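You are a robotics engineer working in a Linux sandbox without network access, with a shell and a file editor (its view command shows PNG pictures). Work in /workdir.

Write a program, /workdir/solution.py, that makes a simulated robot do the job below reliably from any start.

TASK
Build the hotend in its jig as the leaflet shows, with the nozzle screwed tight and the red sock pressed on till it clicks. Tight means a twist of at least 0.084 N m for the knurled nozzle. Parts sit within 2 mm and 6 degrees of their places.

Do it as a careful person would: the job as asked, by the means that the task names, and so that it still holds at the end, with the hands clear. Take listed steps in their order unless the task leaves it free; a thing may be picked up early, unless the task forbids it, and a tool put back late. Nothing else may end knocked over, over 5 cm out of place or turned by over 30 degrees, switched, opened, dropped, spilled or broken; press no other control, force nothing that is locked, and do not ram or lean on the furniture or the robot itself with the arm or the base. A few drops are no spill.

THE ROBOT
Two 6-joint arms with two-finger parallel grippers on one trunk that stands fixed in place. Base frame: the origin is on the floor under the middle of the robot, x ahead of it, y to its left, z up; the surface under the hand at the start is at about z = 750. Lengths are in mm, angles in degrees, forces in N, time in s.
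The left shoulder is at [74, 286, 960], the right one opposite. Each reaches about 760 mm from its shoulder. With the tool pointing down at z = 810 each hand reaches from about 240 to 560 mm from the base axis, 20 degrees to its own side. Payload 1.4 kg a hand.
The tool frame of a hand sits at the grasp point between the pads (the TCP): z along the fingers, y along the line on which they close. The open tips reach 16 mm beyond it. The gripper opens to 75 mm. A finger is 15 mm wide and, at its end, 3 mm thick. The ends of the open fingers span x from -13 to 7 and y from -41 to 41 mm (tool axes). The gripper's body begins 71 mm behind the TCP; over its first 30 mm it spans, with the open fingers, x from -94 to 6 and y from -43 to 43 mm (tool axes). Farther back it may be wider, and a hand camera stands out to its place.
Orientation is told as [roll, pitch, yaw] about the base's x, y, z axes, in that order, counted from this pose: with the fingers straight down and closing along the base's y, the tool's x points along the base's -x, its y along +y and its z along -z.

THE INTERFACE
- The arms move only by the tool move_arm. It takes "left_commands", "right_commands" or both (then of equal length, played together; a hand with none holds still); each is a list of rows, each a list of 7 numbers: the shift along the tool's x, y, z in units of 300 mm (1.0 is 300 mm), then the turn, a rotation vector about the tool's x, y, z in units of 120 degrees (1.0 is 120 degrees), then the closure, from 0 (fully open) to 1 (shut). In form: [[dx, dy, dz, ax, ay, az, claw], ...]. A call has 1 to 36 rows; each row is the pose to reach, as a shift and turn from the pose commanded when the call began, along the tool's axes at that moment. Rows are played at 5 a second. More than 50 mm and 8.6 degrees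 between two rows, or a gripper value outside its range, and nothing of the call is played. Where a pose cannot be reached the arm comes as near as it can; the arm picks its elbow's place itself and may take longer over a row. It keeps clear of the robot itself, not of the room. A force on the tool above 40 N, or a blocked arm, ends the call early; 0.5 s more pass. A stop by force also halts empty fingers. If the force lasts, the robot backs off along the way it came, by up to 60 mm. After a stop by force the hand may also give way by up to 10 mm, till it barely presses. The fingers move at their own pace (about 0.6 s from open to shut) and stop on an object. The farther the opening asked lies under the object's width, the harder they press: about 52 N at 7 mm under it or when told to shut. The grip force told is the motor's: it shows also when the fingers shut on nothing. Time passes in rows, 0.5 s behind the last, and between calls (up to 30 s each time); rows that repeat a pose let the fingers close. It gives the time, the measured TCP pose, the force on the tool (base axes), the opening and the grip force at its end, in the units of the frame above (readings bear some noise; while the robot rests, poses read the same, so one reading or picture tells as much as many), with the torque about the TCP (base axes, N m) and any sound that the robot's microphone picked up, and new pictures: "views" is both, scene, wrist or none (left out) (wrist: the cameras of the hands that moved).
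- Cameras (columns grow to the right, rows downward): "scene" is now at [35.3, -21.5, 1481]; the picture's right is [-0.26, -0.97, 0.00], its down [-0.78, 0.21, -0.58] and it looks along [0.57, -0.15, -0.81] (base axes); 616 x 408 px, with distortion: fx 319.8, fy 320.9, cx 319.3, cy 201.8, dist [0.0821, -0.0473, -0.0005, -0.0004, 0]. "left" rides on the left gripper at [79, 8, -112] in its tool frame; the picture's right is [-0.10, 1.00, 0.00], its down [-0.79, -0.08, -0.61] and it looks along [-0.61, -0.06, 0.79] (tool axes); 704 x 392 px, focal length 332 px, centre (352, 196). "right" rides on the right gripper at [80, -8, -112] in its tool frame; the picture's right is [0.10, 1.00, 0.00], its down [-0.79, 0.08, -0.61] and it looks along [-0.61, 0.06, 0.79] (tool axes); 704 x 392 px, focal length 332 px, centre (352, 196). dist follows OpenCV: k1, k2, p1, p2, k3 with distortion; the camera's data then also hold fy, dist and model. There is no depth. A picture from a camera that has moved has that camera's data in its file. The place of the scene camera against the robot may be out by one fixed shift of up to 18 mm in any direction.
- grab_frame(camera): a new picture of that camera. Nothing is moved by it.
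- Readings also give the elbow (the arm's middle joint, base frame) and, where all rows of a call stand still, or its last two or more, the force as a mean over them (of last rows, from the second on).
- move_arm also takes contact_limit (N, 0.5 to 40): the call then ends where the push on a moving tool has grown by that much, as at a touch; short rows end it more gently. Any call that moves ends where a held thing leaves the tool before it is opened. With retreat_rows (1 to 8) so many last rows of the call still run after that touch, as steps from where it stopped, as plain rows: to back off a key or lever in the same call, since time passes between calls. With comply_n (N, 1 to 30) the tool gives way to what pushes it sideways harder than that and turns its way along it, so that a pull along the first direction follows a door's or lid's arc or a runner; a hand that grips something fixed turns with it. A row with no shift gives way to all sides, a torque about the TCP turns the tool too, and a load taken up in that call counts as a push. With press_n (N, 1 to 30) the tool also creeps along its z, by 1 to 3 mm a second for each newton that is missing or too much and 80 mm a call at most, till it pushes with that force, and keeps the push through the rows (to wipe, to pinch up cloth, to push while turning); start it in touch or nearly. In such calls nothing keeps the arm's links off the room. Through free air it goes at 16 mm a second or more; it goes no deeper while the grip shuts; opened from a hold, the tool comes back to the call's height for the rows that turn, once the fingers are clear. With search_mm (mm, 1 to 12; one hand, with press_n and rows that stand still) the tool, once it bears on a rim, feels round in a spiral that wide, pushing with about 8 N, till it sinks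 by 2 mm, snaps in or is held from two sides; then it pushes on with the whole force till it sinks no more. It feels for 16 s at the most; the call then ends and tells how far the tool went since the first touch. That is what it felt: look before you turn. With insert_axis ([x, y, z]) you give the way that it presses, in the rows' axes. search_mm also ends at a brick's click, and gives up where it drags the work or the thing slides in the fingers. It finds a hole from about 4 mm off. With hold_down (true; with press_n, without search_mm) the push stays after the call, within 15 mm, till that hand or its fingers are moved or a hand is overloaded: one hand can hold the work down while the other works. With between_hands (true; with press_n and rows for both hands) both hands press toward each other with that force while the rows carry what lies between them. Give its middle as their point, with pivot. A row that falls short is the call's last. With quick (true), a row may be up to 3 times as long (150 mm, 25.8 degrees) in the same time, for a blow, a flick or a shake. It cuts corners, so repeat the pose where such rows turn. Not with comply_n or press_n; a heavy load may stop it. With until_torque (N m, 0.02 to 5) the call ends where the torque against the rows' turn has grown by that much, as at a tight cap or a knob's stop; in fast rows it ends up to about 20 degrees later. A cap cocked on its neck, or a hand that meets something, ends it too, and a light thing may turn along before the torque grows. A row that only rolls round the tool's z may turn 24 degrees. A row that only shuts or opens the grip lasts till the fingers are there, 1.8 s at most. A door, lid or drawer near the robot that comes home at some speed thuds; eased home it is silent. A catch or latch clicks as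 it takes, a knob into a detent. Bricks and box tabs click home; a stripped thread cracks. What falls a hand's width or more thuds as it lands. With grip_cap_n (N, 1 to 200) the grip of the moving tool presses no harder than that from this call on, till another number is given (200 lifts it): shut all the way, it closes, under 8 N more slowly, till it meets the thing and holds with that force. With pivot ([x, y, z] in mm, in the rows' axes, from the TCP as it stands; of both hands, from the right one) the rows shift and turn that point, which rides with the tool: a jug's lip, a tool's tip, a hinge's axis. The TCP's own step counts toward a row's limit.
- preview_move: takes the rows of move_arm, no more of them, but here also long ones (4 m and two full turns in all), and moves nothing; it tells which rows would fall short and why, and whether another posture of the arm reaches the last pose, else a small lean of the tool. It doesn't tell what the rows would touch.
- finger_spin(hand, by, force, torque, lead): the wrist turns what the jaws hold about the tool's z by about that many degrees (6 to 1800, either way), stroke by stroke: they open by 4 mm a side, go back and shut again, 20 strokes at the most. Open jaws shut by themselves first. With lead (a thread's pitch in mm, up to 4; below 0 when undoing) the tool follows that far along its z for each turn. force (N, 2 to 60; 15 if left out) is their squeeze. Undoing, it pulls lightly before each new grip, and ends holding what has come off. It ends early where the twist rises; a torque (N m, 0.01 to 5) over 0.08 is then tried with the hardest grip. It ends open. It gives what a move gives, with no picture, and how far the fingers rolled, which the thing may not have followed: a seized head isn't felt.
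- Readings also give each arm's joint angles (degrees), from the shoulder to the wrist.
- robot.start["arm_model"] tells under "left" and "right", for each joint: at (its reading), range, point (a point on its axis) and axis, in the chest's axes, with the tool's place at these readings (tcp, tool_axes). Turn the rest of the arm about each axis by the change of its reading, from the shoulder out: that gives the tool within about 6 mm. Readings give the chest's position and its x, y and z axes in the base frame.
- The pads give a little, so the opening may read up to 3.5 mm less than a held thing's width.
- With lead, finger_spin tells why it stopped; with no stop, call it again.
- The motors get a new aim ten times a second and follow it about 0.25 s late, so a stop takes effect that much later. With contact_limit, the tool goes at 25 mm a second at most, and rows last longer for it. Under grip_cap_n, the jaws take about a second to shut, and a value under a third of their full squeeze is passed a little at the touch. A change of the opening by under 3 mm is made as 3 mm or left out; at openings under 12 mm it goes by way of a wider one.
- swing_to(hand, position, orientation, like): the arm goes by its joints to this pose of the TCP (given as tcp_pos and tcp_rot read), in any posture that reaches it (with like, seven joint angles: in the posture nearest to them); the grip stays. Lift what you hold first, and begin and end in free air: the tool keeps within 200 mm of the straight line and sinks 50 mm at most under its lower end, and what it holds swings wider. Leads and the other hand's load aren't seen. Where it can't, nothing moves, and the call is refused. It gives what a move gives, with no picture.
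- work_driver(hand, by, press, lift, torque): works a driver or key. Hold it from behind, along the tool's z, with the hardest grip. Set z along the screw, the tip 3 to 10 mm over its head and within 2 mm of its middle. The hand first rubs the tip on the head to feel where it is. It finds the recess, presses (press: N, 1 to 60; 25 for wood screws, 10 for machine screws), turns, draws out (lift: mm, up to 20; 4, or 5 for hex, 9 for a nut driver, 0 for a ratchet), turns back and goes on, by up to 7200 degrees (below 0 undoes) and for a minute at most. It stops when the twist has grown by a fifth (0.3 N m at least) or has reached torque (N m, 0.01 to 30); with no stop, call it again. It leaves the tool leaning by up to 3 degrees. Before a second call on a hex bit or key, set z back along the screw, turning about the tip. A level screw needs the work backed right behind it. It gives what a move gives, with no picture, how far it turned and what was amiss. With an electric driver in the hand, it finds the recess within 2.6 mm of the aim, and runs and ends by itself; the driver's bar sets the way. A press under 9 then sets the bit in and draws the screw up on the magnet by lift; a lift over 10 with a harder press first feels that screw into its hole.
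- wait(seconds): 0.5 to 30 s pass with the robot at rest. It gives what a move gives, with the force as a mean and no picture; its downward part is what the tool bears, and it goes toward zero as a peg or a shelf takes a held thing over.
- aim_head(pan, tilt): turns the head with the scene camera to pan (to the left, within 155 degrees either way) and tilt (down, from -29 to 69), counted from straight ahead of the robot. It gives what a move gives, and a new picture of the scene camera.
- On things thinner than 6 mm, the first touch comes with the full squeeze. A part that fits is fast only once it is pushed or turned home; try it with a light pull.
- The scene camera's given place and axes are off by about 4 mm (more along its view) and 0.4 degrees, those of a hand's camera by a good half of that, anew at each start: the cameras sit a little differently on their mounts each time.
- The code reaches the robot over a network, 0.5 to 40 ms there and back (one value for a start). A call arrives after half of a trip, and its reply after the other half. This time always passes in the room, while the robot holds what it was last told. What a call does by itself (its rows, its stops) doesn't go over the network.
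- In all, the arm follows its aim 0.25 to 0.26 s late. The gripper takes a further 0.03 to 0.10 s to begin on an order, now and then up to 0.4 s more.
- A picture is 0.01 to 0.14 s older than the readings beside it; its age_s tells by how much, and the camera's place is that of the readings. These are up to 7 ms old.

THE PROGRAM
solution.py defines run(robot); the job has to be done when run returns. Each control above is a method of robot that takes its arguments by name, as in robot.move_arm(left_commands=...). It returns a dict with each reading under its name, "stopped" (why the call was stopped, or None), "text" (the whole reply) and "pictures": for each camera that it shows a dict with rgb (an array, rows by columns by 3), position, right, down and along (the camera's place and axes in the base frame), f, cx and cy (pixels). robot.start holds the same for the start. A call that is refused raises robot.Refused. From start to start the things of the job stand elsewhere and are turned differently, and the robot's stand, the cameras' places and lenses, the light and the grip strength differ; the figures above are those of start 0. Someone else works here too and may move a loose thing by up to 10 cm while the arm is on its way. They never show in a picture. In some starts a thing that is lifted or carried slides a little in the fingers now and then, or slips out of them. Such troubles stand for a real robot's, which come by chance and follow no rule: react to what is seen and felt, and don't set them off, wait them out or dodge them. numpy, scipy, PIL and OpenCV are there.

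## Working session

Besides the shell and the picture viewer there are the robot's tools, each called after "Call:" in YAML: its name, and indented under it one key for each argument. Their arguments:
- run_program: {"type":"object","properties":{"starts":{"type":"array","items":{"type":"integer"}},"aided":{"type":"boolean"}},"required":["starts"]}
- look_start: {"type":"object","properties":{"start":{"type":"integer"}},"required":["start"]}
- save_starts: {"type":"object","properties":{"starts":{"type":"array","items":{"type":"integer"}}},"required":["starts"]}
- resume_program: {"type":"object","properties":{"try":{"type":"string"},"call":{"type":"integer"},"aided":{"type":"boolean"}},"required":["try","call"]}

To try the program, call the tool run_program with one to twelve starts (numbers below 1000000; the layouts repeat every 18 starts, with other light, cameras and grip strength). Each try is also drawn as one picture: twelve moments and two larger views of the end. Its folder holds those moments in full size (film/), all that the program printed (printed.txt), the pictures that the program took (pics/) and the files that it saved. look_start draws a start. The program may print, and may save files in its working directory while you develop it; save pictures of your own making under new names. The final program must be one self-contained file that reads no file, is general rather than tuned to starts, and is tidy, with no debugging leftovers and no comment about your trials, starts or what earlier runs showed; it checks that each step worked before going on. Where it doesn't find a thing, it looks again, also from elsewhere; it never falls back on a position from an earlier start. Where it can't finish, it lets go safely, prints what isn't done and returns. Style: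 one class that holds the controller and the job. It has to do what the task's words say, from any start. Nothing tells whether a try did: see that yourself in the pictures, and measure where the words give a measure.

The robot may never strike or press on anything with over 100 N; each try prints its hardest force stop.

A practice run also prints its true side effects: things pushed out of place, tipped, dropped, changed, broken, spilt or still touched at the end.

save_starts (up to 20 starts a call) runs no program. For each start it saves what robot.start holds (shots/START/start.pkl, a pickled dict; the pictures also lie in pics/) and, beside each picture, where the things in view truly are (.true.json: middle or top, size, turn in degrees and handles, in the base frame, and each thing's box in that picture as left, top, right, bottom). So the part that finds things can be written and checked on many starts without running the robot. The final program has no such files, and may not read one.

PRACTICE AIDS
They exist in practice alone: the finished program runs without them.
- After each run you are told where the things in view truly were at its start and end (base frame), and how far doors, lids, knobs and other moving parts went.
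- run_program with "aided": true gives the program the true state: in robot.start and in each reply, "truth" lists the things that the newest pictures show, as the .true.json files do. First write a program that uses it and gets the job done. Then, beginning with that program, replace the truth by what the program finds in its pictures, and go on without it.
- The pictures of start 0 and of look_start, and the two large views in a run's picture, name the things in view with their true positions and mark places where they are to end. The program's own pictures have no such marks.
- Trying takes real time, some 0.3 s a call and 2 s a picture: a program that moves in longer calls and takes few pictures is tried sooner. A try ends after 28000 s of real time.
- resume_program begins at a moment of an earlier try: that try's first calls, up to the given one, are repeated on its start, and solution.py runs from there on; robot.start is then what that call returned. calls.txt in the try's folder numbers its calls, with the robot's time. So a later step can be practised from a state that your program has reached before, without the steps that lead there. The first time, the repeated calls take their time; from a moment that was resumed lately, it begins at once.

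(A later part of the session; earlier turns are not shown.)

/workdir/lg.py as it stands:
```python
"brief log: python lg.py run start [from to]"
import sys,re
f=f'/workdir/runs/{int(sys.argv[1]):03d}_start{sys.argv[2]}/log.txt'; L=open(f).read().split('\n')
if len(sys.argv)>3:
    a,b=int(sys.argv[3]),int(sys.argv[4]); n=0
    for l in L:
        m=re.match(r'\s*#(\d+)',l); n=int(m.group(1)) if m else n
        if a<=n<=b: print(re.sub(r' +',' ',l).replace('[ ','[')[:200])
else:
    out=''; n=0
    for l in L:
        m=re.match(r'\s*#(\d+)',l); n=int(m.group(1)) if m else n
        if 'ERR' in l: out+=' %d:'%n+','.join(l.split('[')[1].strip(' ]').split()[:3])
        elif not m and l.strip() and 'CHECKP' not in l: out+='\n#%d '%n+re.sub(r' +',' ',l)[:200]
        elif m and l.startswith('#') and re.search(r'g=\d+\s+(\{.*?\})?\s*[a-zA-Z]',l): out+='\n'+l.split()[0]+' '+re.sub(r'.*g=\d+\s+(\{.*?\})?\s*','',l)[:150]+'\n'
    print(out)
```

```bash
cd /workdir && python3 lg.py 30 7 | cut -c1-200 | head -90
```

```text
#30 STEP cooler #30
#38 PLAN cooler right [3.3 0.2 0.1 0. ] w28+12 [-14. -16. 3.] [ 44. -15. -0.] 0s
#52 STEP cooler held #52
#52 PLAN cooler right [3.1 0. 0.1 0. ] w28+12 [-14. -16. 2.] [ 44. -16. -0.] 0s 64:-1.4,-1.,6.3 65:-1.,-0.,0.6 67:-1.7,-0.5,0.8 71:-0.8,-0.1,1.3 76:-1.3,-0.5,1.2
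#81 SEATED cooler jig est [-0.2 -0.5 1.2] true [ -0. 8.5 790. ] 766.0 tilt 0 yaw -180.0
#81 STEP shroud #81
#89 PLAN shroud right [3.5 0.2 0.2 0. ] w37+12 [ -0. -25. 0.] [ 44. -25. -0.] 0s
#102 STEP shroud held #102
#102 PLAN shroud right [3.2 0. 0.2 0. ] w37+12 [ 0. -25. -0.] [ 45. -25. -1.] 0s 114:-0.7,0.8,26.9 115:-0.1,-1.,21.6 116:-0.7,0.5,15.2 117:-0.9,0.5,9.8 118:-0.7,-0.4,4. 119:-0.5,-0.5,-1.3
#124 SEATED shroud cooler est [-0. -0. -0.] true [ 0. 0. 795.] 781.0 tilt 0 yaw 0.0
#124 STEP fan #124
#133 PLAN fan right [3.5 0.3 0.2 0. ] w30+12 [ -1. -21. 1.] [ 44. -20. -0.] 0s
#147 STEP fan held #147
#147 PLAN fan right [3.2 0. 0.2 0. ] w30+12 [ -1. -22. 0.] [ 44. -21. -0.] 0s 157:-1.6,-0.1,19.6 158:-1.,-0.5,18.3 161:-0.8,-0.4,18.2 167:-0.7,-0.6,18.7 171:0.3,0.2,18.4 177:-0.4,1.1,12.6 178:-0.4,0.,
#183 SEATED fan shroud est [-0.2 0.2 -0.2] true [ -0.7 -12. 799. ] 784.0 tilt 1 yaw -1.0
#183 STEP ring #183
#192 PLAN ring right [4.2 0.4 0.2 0. ] w18+12 [ 15. -22. -1.] [ 44. -20. -0.] 0s
#201 PRINT Setback: the ring is not where it was
#204 STEP ring #204
#213 PLAN ring right [4.9 0.6 0.8 0. ] w18+12 [ 33. -27. -1.] [-96. -25. 0.] 0s
#227 STEP ring held #227
#227 PLAN ring right [3.8 0. 0.3 0. ] w18+12 [ 43. -28. -0.] [ 24. -26. -1.] 0s 238:0.3,-0.3,-1.4
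#243 SEATED ring cooler est [ 0.1 0. -0.4] true [ -0. 7.1 815. ] 810.0 tilt 0 yaw -51.0
#243 STEP core #243
#252 PLAN core right [4. 0.8 0.2 0. ] w20+12 [ -7. -30. 6.] [44. -6. 0.] 0s
#266 STEP core held #266
#266 PLAN core right [3.1 0. 0.1 0. ] w20+12 [ 4. -30. 1.] [ 14. -10. -0.] 0s 276:0.2,1.2,2.4 281:-1.4,0.1,2. 286:-0.7,1.1,2.3
#290 SEATED core ring est [-0.1 0.5 0.4] true [ -0. 7.1 824. ] 816.0 tilt 0 yaw 82.0
#290 STEP nozzle #290
#299 PLAN nozzle left [13.4 3.7 0.1 5.4] w12.6+6 [-82. -17. 13.] [-40. -17. 0.] STAGE [346.6 -62.3 752.6] 6s
#313 STEP nozzle held #313
#313 PLAN nozzle left [9.8 0. 0.1 5.4] w12.6+6 [-83. -16. 13.] [-40. -18. 0.] STAGE [346.6 -62.3 752.6] 6s
#323 STEP nozzle #323
#332 PLAN nozzle right [5.4 1. 1.4 0. ] w12.6+12 [141. 26. 2.] [-37. -56. 2.] 0s
#345 STEP nozzle held #345
#345 PLAN nozzle right [4.4 0. 1.4 0. ] w12.6+12 [140. 26. 2.] [-37. -55. 1.] 0s 357:-1.9,-0.1,23.2 358:-1.9,-0.4,16.1 359:-1.,-0.3,10.2
#364 SEATED nozzle core est [-0.1 -0.3 6.3] true [ -0. 7.1 830. ] 808.0 tilt 0 yaw -170.0
#364 STEP screw #364
#364 STROKE right 0 98 -76
#469 stopped in row 23 (right hand): the torque grew by the amount asked; the commanded pose is now the measured one stopped in row 23 (right hand): the to

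#476 stopped in row 5 (right hand): the torque grew by the amount asked; the commanded pose is now the measured one stopped in row 5 (right hand): the torq

#500 stopped in row 5 (right hand): the torque grew by the amount asked; the commanded pose is now the measured one stopped in row 5 (right hand): the torq

#516 stopped in row 3 (right hand): the torque grew by the amount asked; the commanded pose is now the measured one stopped in row 3 (right hand): the torq

#524 stopped in row 3 (right hand): the torque grew by the amount asked; the commanded pose is now the measured one stopped in row 3 (right hand): the torq

#532 stopped in row 3 (right hand): the torque grew by the amount asked; the commanded pose is now the measured one stopped in row 3 (right hand): the torq

#548 stopped in row 9 (right hand): the torque grew by the amount asked; the commanded pose is now the measured one stopped in row 9 (right hand): the torq

#556 stopped in row 5 (right hand): the torque grew by the amount asked; the commanded pose is now the measured one stopped in row 5 (right hand): the torq

#564 stopped in row 4 (right hand): the torque grew by the amount asked; the commanded pose is now the measured one stopped in row 4 (right hand): the torq

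#572 stopped in row 5 (right hand): the torque grew by the amount asked; the commanded pose is now the measured one stopped in row 5 (right hand): the torq

#580 stopped in row 4 (right hand): the torque grew by the amount asked; the commanded pose is now the measured one stopped in row 4 (right hand): the torq

#588 stopped in row 4 (right hand): the torque grew by the amount asked; the commanded pose is now the measured one stopped in row 4 (right hand): the torq

#595 stopped in row 5 (right hand): the torque grew by the amount asked; the commanded pose is now the measured one stopped in row 5 (right hand): the torq

#603 stopped in row 4 (right hand): the torque grew by the amount asked; the commanded pose is now the measured one stopped in row 4 (right hand): the torq

#611 stopped in row 5 (right hand): the torque grew by the amount asked; the commanded pose is now the measured one stopped in row 5 (right hand): the torq

#619 stopped in row 5 (right hand): the torque grew by the amount asked; the commanded pose is now the measured one stopped in row 5 (right hand): the torq

#627 stopped in row 5 (right hand): the torque grew by the amount asked; the commanded pose is now the measured one stopped in row 5 (right hand): the torq

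#635 stopped in row 4 (right hand): the torque grew by the amount asked; the commanded pose is now the measured one stopped in row 4 (right hand): the torq

#643 stopped in row 5 (right hand): the torque grew by the amount asked; the commanded pose is now the measured one stopped in row 5 (right hand): the torq

#651 stopped in row 9 (right hand): the torque grew by the amount asked; the commanded pose is now the measured one stopped in row 9 (right hand): the torq

#653 PRINT Setback: the nozzle does not get tight
#656 STEP screw #656
#656 STROKE right 0 98 -76
#677 stopped in row 6 (right hand): the torque grew by the amount asked; the commanded pose is now the measured one stopped in row 6 (right hand): the torq

#701 stopped in row 13 (right hand): the torque grew by the amount asked; the commanded pose is now the measured one stopped in row 13 (right hand): the to

#708 stopped in row 3 (right hand): the torque grew by the amount asked; the commanded pose is now the measured one stopped in row 3 (right hand): the torq

#724 stopped in row 11 (right hand): the torque grew by the amount asked; the commanded pose is now the measured one stopped in row 11 (right hand): the to
```

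```bash
cd /workdir && ls -l --time-style=full-iso runs/030_start*/cp_30.pkl runs/030_start*/looks.pkl | cut -c20-; python3 lg.py 30 7 364 372; echo ...; python3 lg.py 30 7 364 660 | grep -E "nozzle|until_torque" | cut -c1-170 | head -75
```

```text
agent   114011 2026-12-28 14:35:26.128013846 +0000 runs/030_start3/cp_30.pkl
agent 11750742 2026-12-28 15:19:51.024105690 +0000 runs/030_start3/looks.pkl
agent   103176 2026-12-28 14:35:31.034268157 +0000 runs/030_start5/cp_30.pkl
agent 15427978 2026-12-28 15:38:39.812144593 +0000 runs/030_start5/looks.pkl
agent   114106 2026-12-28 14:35:14.168475226 +0000 runs/030_start7/cp_30.pkl
agent 34455144 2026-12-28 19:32:39.376628457 +0000 runs/030_start7/looks.pkl
agent   114109 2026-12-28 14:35:29.482114239 +0000 runs/030_start8/cp_30.pkl
agent 10394276 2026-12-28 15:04:43.252074404 +0000 runs/030_start8/looks.pkl
 #364 core 1.01 moved [0.2 -0.3 0. -0.2 -0.1 0.2] vs truth [-9. -4.3 -0.2] yaw -45/37 tilt 1/0
 #364 nozzle 0.59 moved [-0.4 -0.1 0.4 -0.1 -0.3 0.1] vs truth [-9.6 -4.3 -0. ] yaw -45/145 tilt 1/0
SEATED nozzle core est [-0.1 -0.3 6.3] true [-0. 7.1 830. ] 808.0 tilt 0 yaw -170.0
STEP screw #364
STROKE right 0 98 -76
#365 t=502 swing r [458.4 -255.3 880.2] ypr=[-6. -27. -15.] F=[-7 -3 -1] tz=-0.08 w=22.2 g=0 
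#366 t=503 swing r [479. -262.9 889.3] ypr=[8. -1. -1.] F=[-7 1 -2] tz=-0.09 w=22.2 g=0 
#367 t=504 move_ r [479.4 -265.1 886.7] ypr=[8. -0. -0.] F=[-7 1 -1] tz=-0.07 w=22.2 g=0 
 #368 jig 1.04 moved [-0.1 -0.1 -0. -0. 0. -0.3] vs truth [-9.1 -4.5 0.3] yaw -46/-45 tilt 0/0
 #368 shroud 0.81 moved [-0. -0.1 -0.1 -0. 0.1 0. ] vs truth [-9.2 -4.9 -0.7] yaw -46/-45 tilt 0/0
 #368 core 0.97 moved [0.3 -0. 0. 0. 0. -0. ] vs truth [-8.8 -4.5 -0.2] yaw -46/37 tilt 1/0
 #368 nozzle 0.83 moved [0.2 -0. 0.4 0.1 0. -0. ] vs truth [-9.1 -4.6 0.4] yaw -46/145 tilt 1/0
#369 t=507 move_ r [479.4 -265.3 868.5] ypr=[8. 0. -0.] F=[1 0 2] tz=-0.02 w=22.2 g=0 
 #370 jig 1.03 moved [-0. -0. -0. -0. 0. -0.] vs truth [-8.8 -4.6 0.3] yaw -46/-45 tilt 0/0
 #370 shroud 0.83 moved [0. -0. -0. -0. -0. -0.] vs truth [-9.1 -5. -0.6] yaw -46/-45 tilt 0/0
 #370 core 0.99 moved [-0.1 -0. -0.1 0.2 -0.2 -0. ] vs truth [-9. -4.6 -0. ] yaw -46/37 tilt 1/0
 #370 nozzle 0.59 moved [-0. -0.2 0.3 -0.2 0. 0.1] vs truth [-9.3 -4.7 0.6] yaw -46/145 tilt 1/0
#371 t=510 move_ r [478.4 -265.3 857.4] ypr=[8. 0. -0.] F=[0 0 1] tz=-0.02 w=22.2 g=0 
#372 t=511 move_ r [477.7 -265.4 852.6] ypr=[8. 0. -0.] F=[2 0 1] tz=-0.03 w=22.2 g=0 
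...
 #364 nozzle 0.59 moved [-0.4 -0.1 0.4 -0.1 -0.3 0.1] vs truth [-9.6 -4.3 -0. ] yaw -45/145 tilt 1/0
SEATED nozzle core est [-0.1 -0.3 6.3] true [-0. 7.1 830. ] 808.0 tilt 0 yaw -170.0
 #368 nozzle 0.83 moved [0.2 -0. 0.4 0.1 0. -0. ] vs truth [-9.1 -4.6 0.4] yaw -46/145 tilt 1/0
 #370 nozzle 0.59 moved [-0. -0.2 0.3 -0.2 0. 0.1] vs truth [-9.3 -4.7 0.6] yaw -46/145 tilt 1/0
 #374 nozzle 0.97 moved [0.4 0. -0.4 0.1 0.2 0.1] vs truth [-9.3 -4.3 0.1] yaw -45/145 tilt 1/0
#377 t=529 move_ r [480.5 -264.4 855.2] ypr=[-76. -0. 0.] F=[6 0 4] tz=0.06 w=12.2 g=46 {'until_torque': 0.15} 
 #381 nozzle 0.86 moved [0.1 -0.1 0. 0. 0.1 -0. ] vs truth [-9.1 -5. 0.5] yaw -46/-28 tilt 1/0
#384 t=552 move_ r [480.2 -265.1 856.3] ypr=[-76. -1. 0.] F=[6 0 4] tz=0.05 w=12.0 g=45 {'until_torque': 0.15} 
 #388 nozzle 0.96 moved [0.1 -0.2 0.1 -0. 0.1 -0.1] vs truth [-10. -5. 0.] yaw -46/157 tilt 1/0
#392 t=574 move_ r [480.5 -264.7 855.2] ypr=[-76. -0. -0.] F=[4 0 2] tz=0.03 w=12.0 g=45 {'until_torque': 0.15} 
 #396 nozzle 0.88 moved [0.1 -0.2 0.2 0. -0. 0.1] vs truth [-10. -5. 0.7] yaw -45/-15 tilt 1/0
#400 t=599 move_ r [480.1 -264.5 855.2] ypr=[-76. -0. -0.] F=[7 0 5] tz=0.11 w=12.2 g=46 {'until_torque': 0.15} 
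 #404 nozzle 0.79 moved [0.1 -0.2 0.3 -0. 0. -0. ] vs truth [-10. -5. 0.4] yaw -45/171 tilt 1/0
#408 t=624 move_ r [480.2 -264.7 854.6] ypr=[-76. -0. 0.] F=[0 0 2] tz=0.09 w=12.2 g=45 {'until_torque': 0.15} 
 #412 nozzle 0.90 moved [0.1 -0.2 0.3 -0. -0. 0. ] vs truth [-10. -5.2 1. ] yaw -45/-3 tilt 1/0
#415 t=647 move_ r [480.4 -264.5 853.9] ypr=[-76. -0. -0.] F=[5 0 5] tz=0.11 w=12.2 g=45 {'until_torque': 0.15} 
 #419 nozzle 0.93 moved [0.1 -0.2 0.3 -0. 0. -0. ] vs truth [-10.1 -5.3 0.7] yaw -45/-177 tilt 1/0
#422 t=670 move_ r [479.8 -263.9 852.3] ypr=[-76. -0. -0.] F=[-2 0 2] tz=0.08 w=12.2 g=46 {'until_torque': 0.15} 
 #426 nozzle 0.78 moved [0.1 -0.2 0.1 -0. 0. 0. ] vs truth [-10. -5.4 1.3] yaw -46/10 tilt 1/0
#430 t=695 move_ r [479.8 -263.4 853. ] ypr=[-76. 0. -0.] F=[5 0 4] tz=0.09 w=12.2 g=45 {'until_torque': 0.15} 
 #434 nozzle 0.72 moved [-0.1 -0.1 0.2 0. 0.1 0. ] vs truth [-10. -4.5 0.9] yaw -46/-163 tilt 1/0
#438 t=719 move_ r [479.9 -264.7 853.1] ypr=[-76. -0. 0.] F=[5 0 4] tz=0.08 w=12.0 g=45 {'until_torque': 0.15} 
 #442 nozzle 0.68 moved [-0.1 0. 0.1 0. 0. -0. ] vs truth [-10.1 -5.3 1.4] yaw -45/23 tilt 1/0
#446 t=740 move_ r [480.6 -264.8 852.4] ypr=[-76. -0. -0.] F=[5 -1 3] tz=0.05 w=12.0 g=44 {'until_torque': 0.15} 
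 #450 nozzle 0.61 moved [-0. -0.2 0.4 0.1 0.1 -0. ] vs truth [-10. -4.5 1.2] yaw -46/-151 tilt 1/0
#454 t=764 move_ r [479.8 -263.6 852.5] ypr=[-76. -0. -0.] F=[6 1 4] tz=0.11 w=12.2 g=45 {'until_torque': 0.15} 
 #458 nozzle 0.72 moved [-0. -0.1 0.2 0. 0.1 0.1] vs truth [-10.1 -4.6 1.8] yaw -45/37 tilt 1/0
#462 t=785 move_ r [480. -264.2 850.3] ypr=[-76. -0. -0.] F=[5 1 4] tz=0.1 w=12.0 g=44 {'until_torque': 0.15} 
 #466 nozzle 0.68 moved [-0.1 -0.1 0.3 -0. 0. -0. ] vs truth [-10. -5.7 1.5] yaw -46/-137 tilt 1/0
#469 t=809 move_ r [478.4 -264.5 851.7] ypr=[-26. -0. 0.] F=[-8 1 -1] tz=-0.05 w=12.2 g=46 {'until_torque': 0.15} stopped in row 23 (right hand): the torque grew by the a
 #473 nozzle 0.47 moved [-0.1 -0.1 0.2 -0.1 0. 0.1] vs truth [-9.1 -4.8 1.2] yaw -45/112 tilt 1/0
#476 t=823 move_ r [481.1 -265.5 850.4] ypr=[83. 0. 1.] F=[6 2 2] tz=-0.06 w=12.2 g=47 {'until_torque': 0.15} stopped in row 5 (right hand): the torque grew by the amount
 #480 nozzle 0.43 moved [-0.2 -0.1 0.2 -0.1 0.1 -0.1] vs truth [-10.2 -4.8 1.3] yaw -45/109 tilt 0/0
#484 t=845 move_ r [480.3 -265.1 849.2] ypr=[-75. -0. -0.] F=[6 1 3] tz=0.19 w=12.2 g=46 {'until_torque': 0.15} 
 #488 nozzle 0.47 moved [0.1 -0. 0.4 -0. -0.1 -0. ] vs truth [-10.1 -5.8 1.1] yaw -45/93 tilt 1/0
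#492 t=871 move_ r [480.1 -264.8 849.5] ypr=[-75. -0. 0.] F=[8 1 4] tz=0.25 w=12.2 g=45 {'until_torque': 0.15} 
 #496 nozzle 0.52 moved [-0.2 0.1 0.3 -0. 0.1 -0.1] vs truth [-10.2 -5.6 0.9] yaw -46/83 tilt 0/0
#500 t=889 move_ r [480.9 -266.3 851.9] ypr=[76. 1. 0.] F=[6 1 3] tz=-0.15 w=12.0 g=44 {'until_torque': 0.15} stopped in row 5 (right hand): the torque grew by the amount
 #504 nozzle 0.38 moved [-0.1 0. 0.2 -0. 0. -0. ] vs truth [-10.2 -4.7 0.9] yaw -46/84 tilt 0/0
#508 t=910 move_ r [479.9 -265.2 849.2] ypr=[-74. -1. 0.] F=[5 0 4] tz=0.19 w=12.2 g=45 {'until_torque': 0.15} 
 #512 nozzle 0.52 moved [0.2 0.1 0.3 0. -0.1 -0. ] vs truth [-10.1 -5.6 0.7] yaw -46/75 tilt 0/0
#516 t=926 move_ r [482. -264.4 850.5] ypr=[94. -0. 0.] F=[6 2 3] tz=-0.09 w=12.2 g=46 {'until_torque': 0.11} stopped in row 3 (right hand): the torque grew by the amount
 #520 nozzle 0.44 moved [-0. 0. 0.2 0. -0. -0.1] vs truth [-10.1 -5.7 0.8] yaw -46/77 tilt 0/0
#524 t=937 move_ r [481.5 -265.9 851.8] ypr=[94. 0. -0.] F=[2 1 1] tz=-0.06 w=12.2 g=45 {'until_torque': 0.11} stopped in row 3 (right hand): the torque grew by the amoun
 #528 nozzle 0.56 moved [-0.1 0. 0.1 0.2 -0.1 -0.1] vs truth [-9.4 -4.8 0.8] yaw -46/76 tilt 0/0
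#532 t=947 move_ r [481.1 -265.5 852.1] ypr=[91. 0. -0.] F=[6 3 4] tz=-0.12 w=12.0 g=43 {'until_torque': 0.11} stopped in row 3 (right hand): the torque grew by the amoun
 #536 nozzle 0.33 moved [0.1 0. 0. -0. -0. -0. ] vs truth [-10.3 -4.8 0.8] yaw -46/77 tilt 0/0
#540 t=968 move_ r [479.7 -264.1 849.8] ypr=[-74. -0. 0.] F=[6 0 4] tz=0.19 w=12.0 g=44 {'until_torque': 0.11} 
 #544 nozzle 0.57 moved [-0. 0. 0.3 -0. 0.1 -0.1] vs truth [-10.3 -5.6 0.6] yaw -46/69 tilt 0/0
#548 t=986 move_ r [480.3 -265.9 850.3] ypr=[61. 1. 0.] F=[5 1 3] tz=-0.15 w=12.0 g=46 {'until_torque': 0.11} stopped in row 9 (right hand): the torque grew by the amount
 #552 nozzle 0.37 moved [0. 0. 0.1 -0.1 0.1 0. ] vs truth [-10.2 -4.5 0.5] yaw -46/69 tilt 0/0
#556 t=998 move_ r [481.3 -264.9 851.7] ypr=[84. 0. -0.] F=[8 1 2] tz=-0.04 w=12.0 g=45 {'until_torque': 0.11} stopped in row 5 (right hand): the torque grew by the amoun
 #560 nozzle 0.64 moved [-0.1 0.1 0. 0. 0.1 -0. ] vs truth [-10.2 -4.4 0.5] yaw -46/68 tilt 0/0
#564 t=1009 move_ r [481.1 -265.9 849.7] ypr=[85. 0. 0.] F=[4 1 2] tz=-0.06 w=12.2 g=46 {'until_torque': 0.11} stopped in row 4 (right hand): the torque grew by the amoun
 #568 nozzle 0.51 moved [-0.1 -0.1 0.2 -0. 0. -0. ] vs truth [-9.4 -4.4 0.6] yaw -46/67 tilt 0/0
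#572 t=1019 move_ r [481.3 -264.5 849.4] ypr=[84. 0. 0.] F=[3 1 2] tz=-0.07 w=12.2 g=45 {'until_torque': 0.11} stopped in row 5 (right hand): the torque grew by the amoun
 #576 nozzle 0.53 moved [0.1 -0.1 0.1 -0. -0.1 0. ] vs truth [-10.2 -4.6 0.6] yaw -46/67 tilt 0/0
#580 t=1029 move_ r [481.4 -263.9 851. ] ypr=[86. 0. -0.] F=[7 0 3] tz=-0.03 w=12.2 g=46 {'until_torque': 0.11} stopped in row 4 (right hand): the torque grew by the amou
 #584 nozzle 0.62 moved [0. 0.1 -0. -0. -0.1 -0. ] vs truth [-10.3 -4.5 0.5] yaw -46/67 tilt 0/0
#588 t=1040 move_ r [480.9 -265.8 851.2] ypr=[82. 0. -0.] F=[1 1 2] tz=-0.01 w=12.0 g=45 {'until_torque': 0.11} stopped in row 4 (right hand): the torque grew by the amou
 #592 nozzle 0.49 moved [-0.1 -0. 0.1 -0.1 0.1 -0. ] vs truth [-9.5 -4.4 0.6] yaw -46/66 tilt 0/0
#595 t=1051 move_ r [481.1 -264.6 851. ] ypr=[84. -0. 0.] F=[3 1 1] tz=-0.05 w=12.2 g=44 {'until_torque': 0.11} stopped in row 5 (right hand): the torque grew by the amou
 #599 nozzle 0.60 moved [-0.1 -0. 0.1 -0. 0.2 0.1] vs truth [-10.5 -4.6 0.6] yaw -46/65 tilt 0/0
#603 t=1062 move_ r [480.8 -265.4 850.2] ypr=[80. 1. 0.] F=[1 0 1] tz=0.0 w=12.0 g=44 {'until_torque': 0.11} stopped in row 4 (right hand): the torque grew by the amount 
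 #607 nozzle 0.61 moved [-0.1 -0. 0.1 -0. 0.1 -0. ] vs truth [-10.7 -4.4 0.6] yaw -46/65 tilt 0/0
#611 t=1073 move_ r [480.8 -265.3 851. ] ypr=[82. 0. -0.] F=[4 1 2] tz=-0.06 w=12.2 g=45 {'until_torque': 0.11} stopped in row 5 (right hand): the torque grew by the amou
 #615 nozzle 0.47 moved [0. -0. 0.2 -0.1 0. 0. ] vs truth [-9.8 -5.3 0.7] yaw -46/64 tilt 0/0
#619 t=1085 move_ r [480.6 -264.9 850.8] ypr=[82. 0. -0.] F=[1 0 0] tz=-0.05 w=12.2 g=45 {'until_torque': 0.11} stopped in row 5 (right hand): the torque grew by the amou
 #623 nozzle 0.52 moved [0. -0.1 0.1 -0. 0. -0.1] vs truth [-10.7 -4.4 0.8] yaw -46/64 tilt 0/0
#627 t=1096 move_ r [480.9 -265.6 850.8] ypr=[83. 0. 0.] F=[4 1 2] tz=-0.05 w=12.2 g=47 {'until_torque': 0.11} stopped in row 5 (right hand): the torque grew by the amoun
 #631 nozzle 0.55 moved [-0.1 -0.1 0.1 -0.1 0.2 -0. ] vs truth [-10.8 -4.4 0.8] yaw -46/64 tilt 1/0
#635 t=1107 move_ r [480.6 -265.4 851.4] ypr=[83. 0. 0.] F=[2 0 1] tz=-0.04 w=12.2 g=46 {'until_torque': 0.11} stopped in row 4 (right hand): the torque grew by the amoun
 #639 nozzle 0.58 moved [-0.1 0. 0. 0. 0.1 -0.1] vs truth [-9.9 -4.5 0.7] yaw -46/63 tilt 1/0
#643 t=1119 move_ r [480.8 -265.3 850.2] ypr=[80. 0. 0.] F=[4 2 2] tz=-0.02 w=12.2 g=45 {'until_torque': 0.11} stopped in row 5 (right hand): the torque grew by the amoun
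 #647 nozzle 0.53 moved [0.1 -0. 0.1 -0. 0. 0. ] vs truth [-10.6 -4.5 0.8] yaw -46/62 tilt 1/0
```

```bash
cd /workdir && export OPENBLAS_NUM_THREADS=1; grep -c heard runs/030_start7/log.txt; python3 lg.py 30 8 347 392 | grep -v -E "jig|tray|shroud|sock" | cut -c1-170; python3 dv.py 30 8 351 355 360 363 383 386
```

```text
0
 #347 ring 1.17 moved [-0.7 0.8 -2.1 3.2 -0.3 -0.7] vs truth [6.9 -0.7 -1.2] yaw -147/0 tilt 10/0
 #347 core 1.18 moved [-0.5 0.6 0.8 -1.9 0. -1.5] vs truth [8.2 -1.1 -0.6] yaw -148/20 tilt 8/0
SEATED core ring est [0.1 -0.1 0.6] true [1.2 7.5 824. ] 816.0 tilt 0 yaw 168.0
STEP nozzle #347
#348 t=493 move_ r [544.9 -284.8 880.4] ypr=[-52. -57. -6.] F=[-1 -1 -2] tz=0.0 w=30.2 g=0 
#349 t=494 swing r [243.4 -421.6 958.8] ypr=[-33. -0. -1.] F=[2 0 0] tz=-0.05 w=30.2 g=0 
#350 t=495 swing l [496.9 99.2 883.8] ypr=[-30. -20. 0.] F=[-8 3 -2] tz=0.01 w=30.2 g=0 
#351 t=497 move_ l [502. 98. 835.9] ypr=[-30. -20. -0.] F=[0 0 1] tz=0.03 w=4.6 g=0 
 #352 nozzle 0.80 moved [0.1 -0.4 0.3 -0.5 0.3 0.1] vs truth [3.1 1.4 0.3] yaw 98/68 tilt 91/92
 #352 SEEK nozzle 0.38 beat 0.25 1s vs truth [1.8 1.7 1. ] yaw -14/68 tilt 84/92
#353 t=501 move_ l [497.2 100.7 879.2] ypr=[-30. -20. -0.] F=[-3 0 -2] tz=0.0 w=0.0 g=29 
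#354 t=502 swing l [504.4 82.6 882.6] ypr=[30. -20. -0.] F=[-4 2 -1] tz=-0.06 w=0.0 g=29 
#355 t=504 move_ l [507.6 78.1 841.2] ypr=[30. -20. -0.] F=[1 -1 1] tz=-0.03 w=0.0 g=28 
 #356 nozzle 0.87 moved [0.5 0.7 1.4 -5. 5.3 -3.1] vs truth [2.4 1.3 0.7] yaw -89/68 tilt 89/92
 #356 noseek nozzle 0s
PLAN nozzle right [29.7 19.3 1.3 4.9] w12.6+6 [157. 22. -37.] [-40. 33. 0.] STAGE [346.6 -62.3 752.6] 6s
#357 t=513 move_ l [504.8 79.7 881.3] ypr=[30. -20. -0.] F=[-3 2 -3] tz=-0.02 w=0.0 g=29 
#358 t=514 swing l [243.3 421.8 959.3] ypr=[33. -0. 1.] F=[3 1 1] tz=0.06 w=0.0 g=29 
#359 t=516 swing r [498.1 74.3 880.7] ypr=[156. 21. -37.] F=[-4 -3 1] tz=0.01 w=30.2 g=0 
#360 t=517 move_ r [506.9 81.3 829.6] ypr=[157. 22. -37.] F=[-4 -2 1] tz=0.03 w=18.2 g=0 
 #361 nozzle 0.96 moved [0.3 -0. -0.2 0.2 0. -0. ] vs truth [2.7 1.2 0.5] yaw -89/68 tilt 89/92
#362 t=520 move_ r [514. 86.3 791. ] ypr=[157. 22. -37.] F=[-3 -3 2] tz=-0.02 w=18.2 g=0 
 #363 nozzle 1.27 moved [-0.3 0.1 0.5 0.6 0.6 0. ] vs truth [2.4 1.3 0.6] yaw -95/68 tilt 90/92
#364 t=522 move_ r [518.7 89.1 781.1] ypr=[156. 21. -38.] F=[-4 -3 3] tz=-0.02 w=18.2 g=0 
#365 t=524 move_ r [518.4 90.1 780.4] ypr=[156. 21. -39.] F=[-2 -4 4] tz=0.04 w=18.2 g=0 
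#366 t=525 move_ r [518.3 90. 780.2] ypr=[156. 22. -39.] F=[0 0 3] tz=0.03 w=18.2 g=1 
#367 t=526 move_ r [518.7 90.2 780.4] ypr=[156. 22. -39.] F=[1 0 3] tz=-0.06 w=0.0 g=23 {'grip_cap_n': 40} 
PRINT Setback: the fingers did not close on the nozzle as meant
#368 t=527 move_ r [519.3 90.4 781.7] ypr=[156. 22. -39.] F=[1 1 0] tz=0.03 w=0.0 g=24 
#369 t=528 move_ r [519.1 90. 781.1] ypr=[156. 22. -39.] F=[1 0 1] tz=0.04 w=10.0 g=0 
#370 t=530 move_ r [519.2 90.5 825.5] ypr=[156. 23. -39.] F=[0 0 -4] tz=-0.01 w=10.0 g=0 
STEP nozzle #370
#371 t=532 move_ r [512.8 85.5 878.7] ypr=[156. 23. -40.] F=[4 3 -2] tz=-0.01 w=10.0 g=0 
#372 t=534 swing r [242.7 -423.1 958.5] ypr=[-32. -0. -1.] F=[2 -2 1] tz=0.07 w=10.0 g=0 
#373 t=535 swing l [496.6 98.5 883.1] ypr=[-30. -20. 0.] F=[-9 2 -2] tz=0.01 w=0.0 g=28 
#374 t=536 move_ l [500.8 96.1 838.8] ypr=[-30. -20. -0.] F=[0 0 2] tz=0.06 w=0.0 g=29 
 #375 nozzle 0.79 moved [2.5 9.7 2.9 5.2 3.7 3. ] vs truth [1. 1.3 1.9] yaw 179/81 tilt 94/92
 #375 noseek nozzle 0s
#376 t=540 move_ l [495.4 96.1 880.5] ypr=[-30. -20. -0.] F=[-2 1 -3] tz=-0.01 w=0.0 g=29 
#377 t=541 swing l [507.7 94.8 882.8] ypr=[30. -20. -0.] F=[-9 6 -2] tz=-0.05 w=0.0 g=29 
#378 t=543 move_ l [510.4 89. 839.4] ypr=[30. -20. -0.] F=[1 1 2] tz=-0.05 w=0.0 g=28 
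 #379 nozzle 0.73 moved [1.9 -1.3 -3.2 -1.7 -1.2 0.7] vs truth [3.6 -0.2 -0.8] yaw -150/81 tilt 93/92
 #379 noseek nozzle 1s
PLAN nozzle left [30.8 21.8 0.5 5. ] w12.6+12 [-4. -22. -2.] [-60. -32. 0.] STAGE [302.6 -9.9 752.6] 5s
#380 t=551 move_ l [506.2 89.7 880.4] ypr=[30. -20. -0.] F=[0 0 -2] tz=-0.02 w=0.0 g=28 
#381 t=552 swing l [501.5 110.1 875.3] ypr=[-4. -22. -1.] F=[2 -1 1] tz=0.05 w=0.0 g=29 
#382 t=553 move_ l [509.4 108.9 827.5] ypr=[-4. -22. -2.] F=[0 -1 1] tz=0.01 w=25.0 g=0 
 #383 nozzle 0.84 moved [-0. -0.3 0.1 0.8 -0.1 -0.2] vs truth [3.5 -0.5 -0.7] yaw -165/81 tilt 93/92
#384 t=556 move_ l [519.1 104.4 795. ] ypr=[-5. -23. -1.] F=[-4 3 2] tz=-0.02 w=25.0 g=0 
#385 t=557 move_ l [518.7 104.1 794.5] ypr=[-5. -23. -1.] F=[-4 2 3] tz=-0.03 w=25.0 g=0 
#386 t=558 move_ l [519.3 103.6 794.5] ypr=[-5. -23. -1.] F=[-5 3 4] tz=0.05 w=25.1 g=0 
 #387 nozzle 0.73 moved [0.2 -0.1 0.1 1.4 -0.1 -0.4] vs truth [2.7 0.3 -0.6] yaw 163/81 tilt 93/92
#388 t=560 move_ l [524.6 102.6 792.4] ypr=[-6. -25. 1.] F=[-1 1 9] tz=0.06 w=25.0 g=1 
#389 t=562 move_ l [524.4 103.4 791.3] ypr=[-6. -24. 1.] F=[-7 2 15] tz=0.11 w=25.0 g=0 
#390 t=563 move_ l [524.3 103.4 790.3] ypr=[-6. -24. 1.] F=[-3 0 19] tz=0.06 w=25.1 g=1 
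#391 t=565 move_ l [528.1 104.4 790.7] ypr=[-6. -25. 1.] F=[-6 2 18] tz=0.06 w=0.0 g=6 {'grip_cap_n': 40} 
PRINT Setback: the fingers did not close on the nozzle as meant
#392 t=566 move_ l [529.3 104.7 794.6] ypr=[-6. -25. 1.] F=[-6 2 2] tz=0.03 w=0.0 g=7 Traceback (most recent call last):
  File "/workdir/dv.py", line 34, in <module>
    else: grid([show(L[n]) for n in N])
                     ~^^^
KeyError: 351
```

```bash
cd /workdir && export OPENBLAS_NUM_THREADS=1; python3 dv.py 30 8 352 356 361 363 383 387
```

```text
(no output)
```

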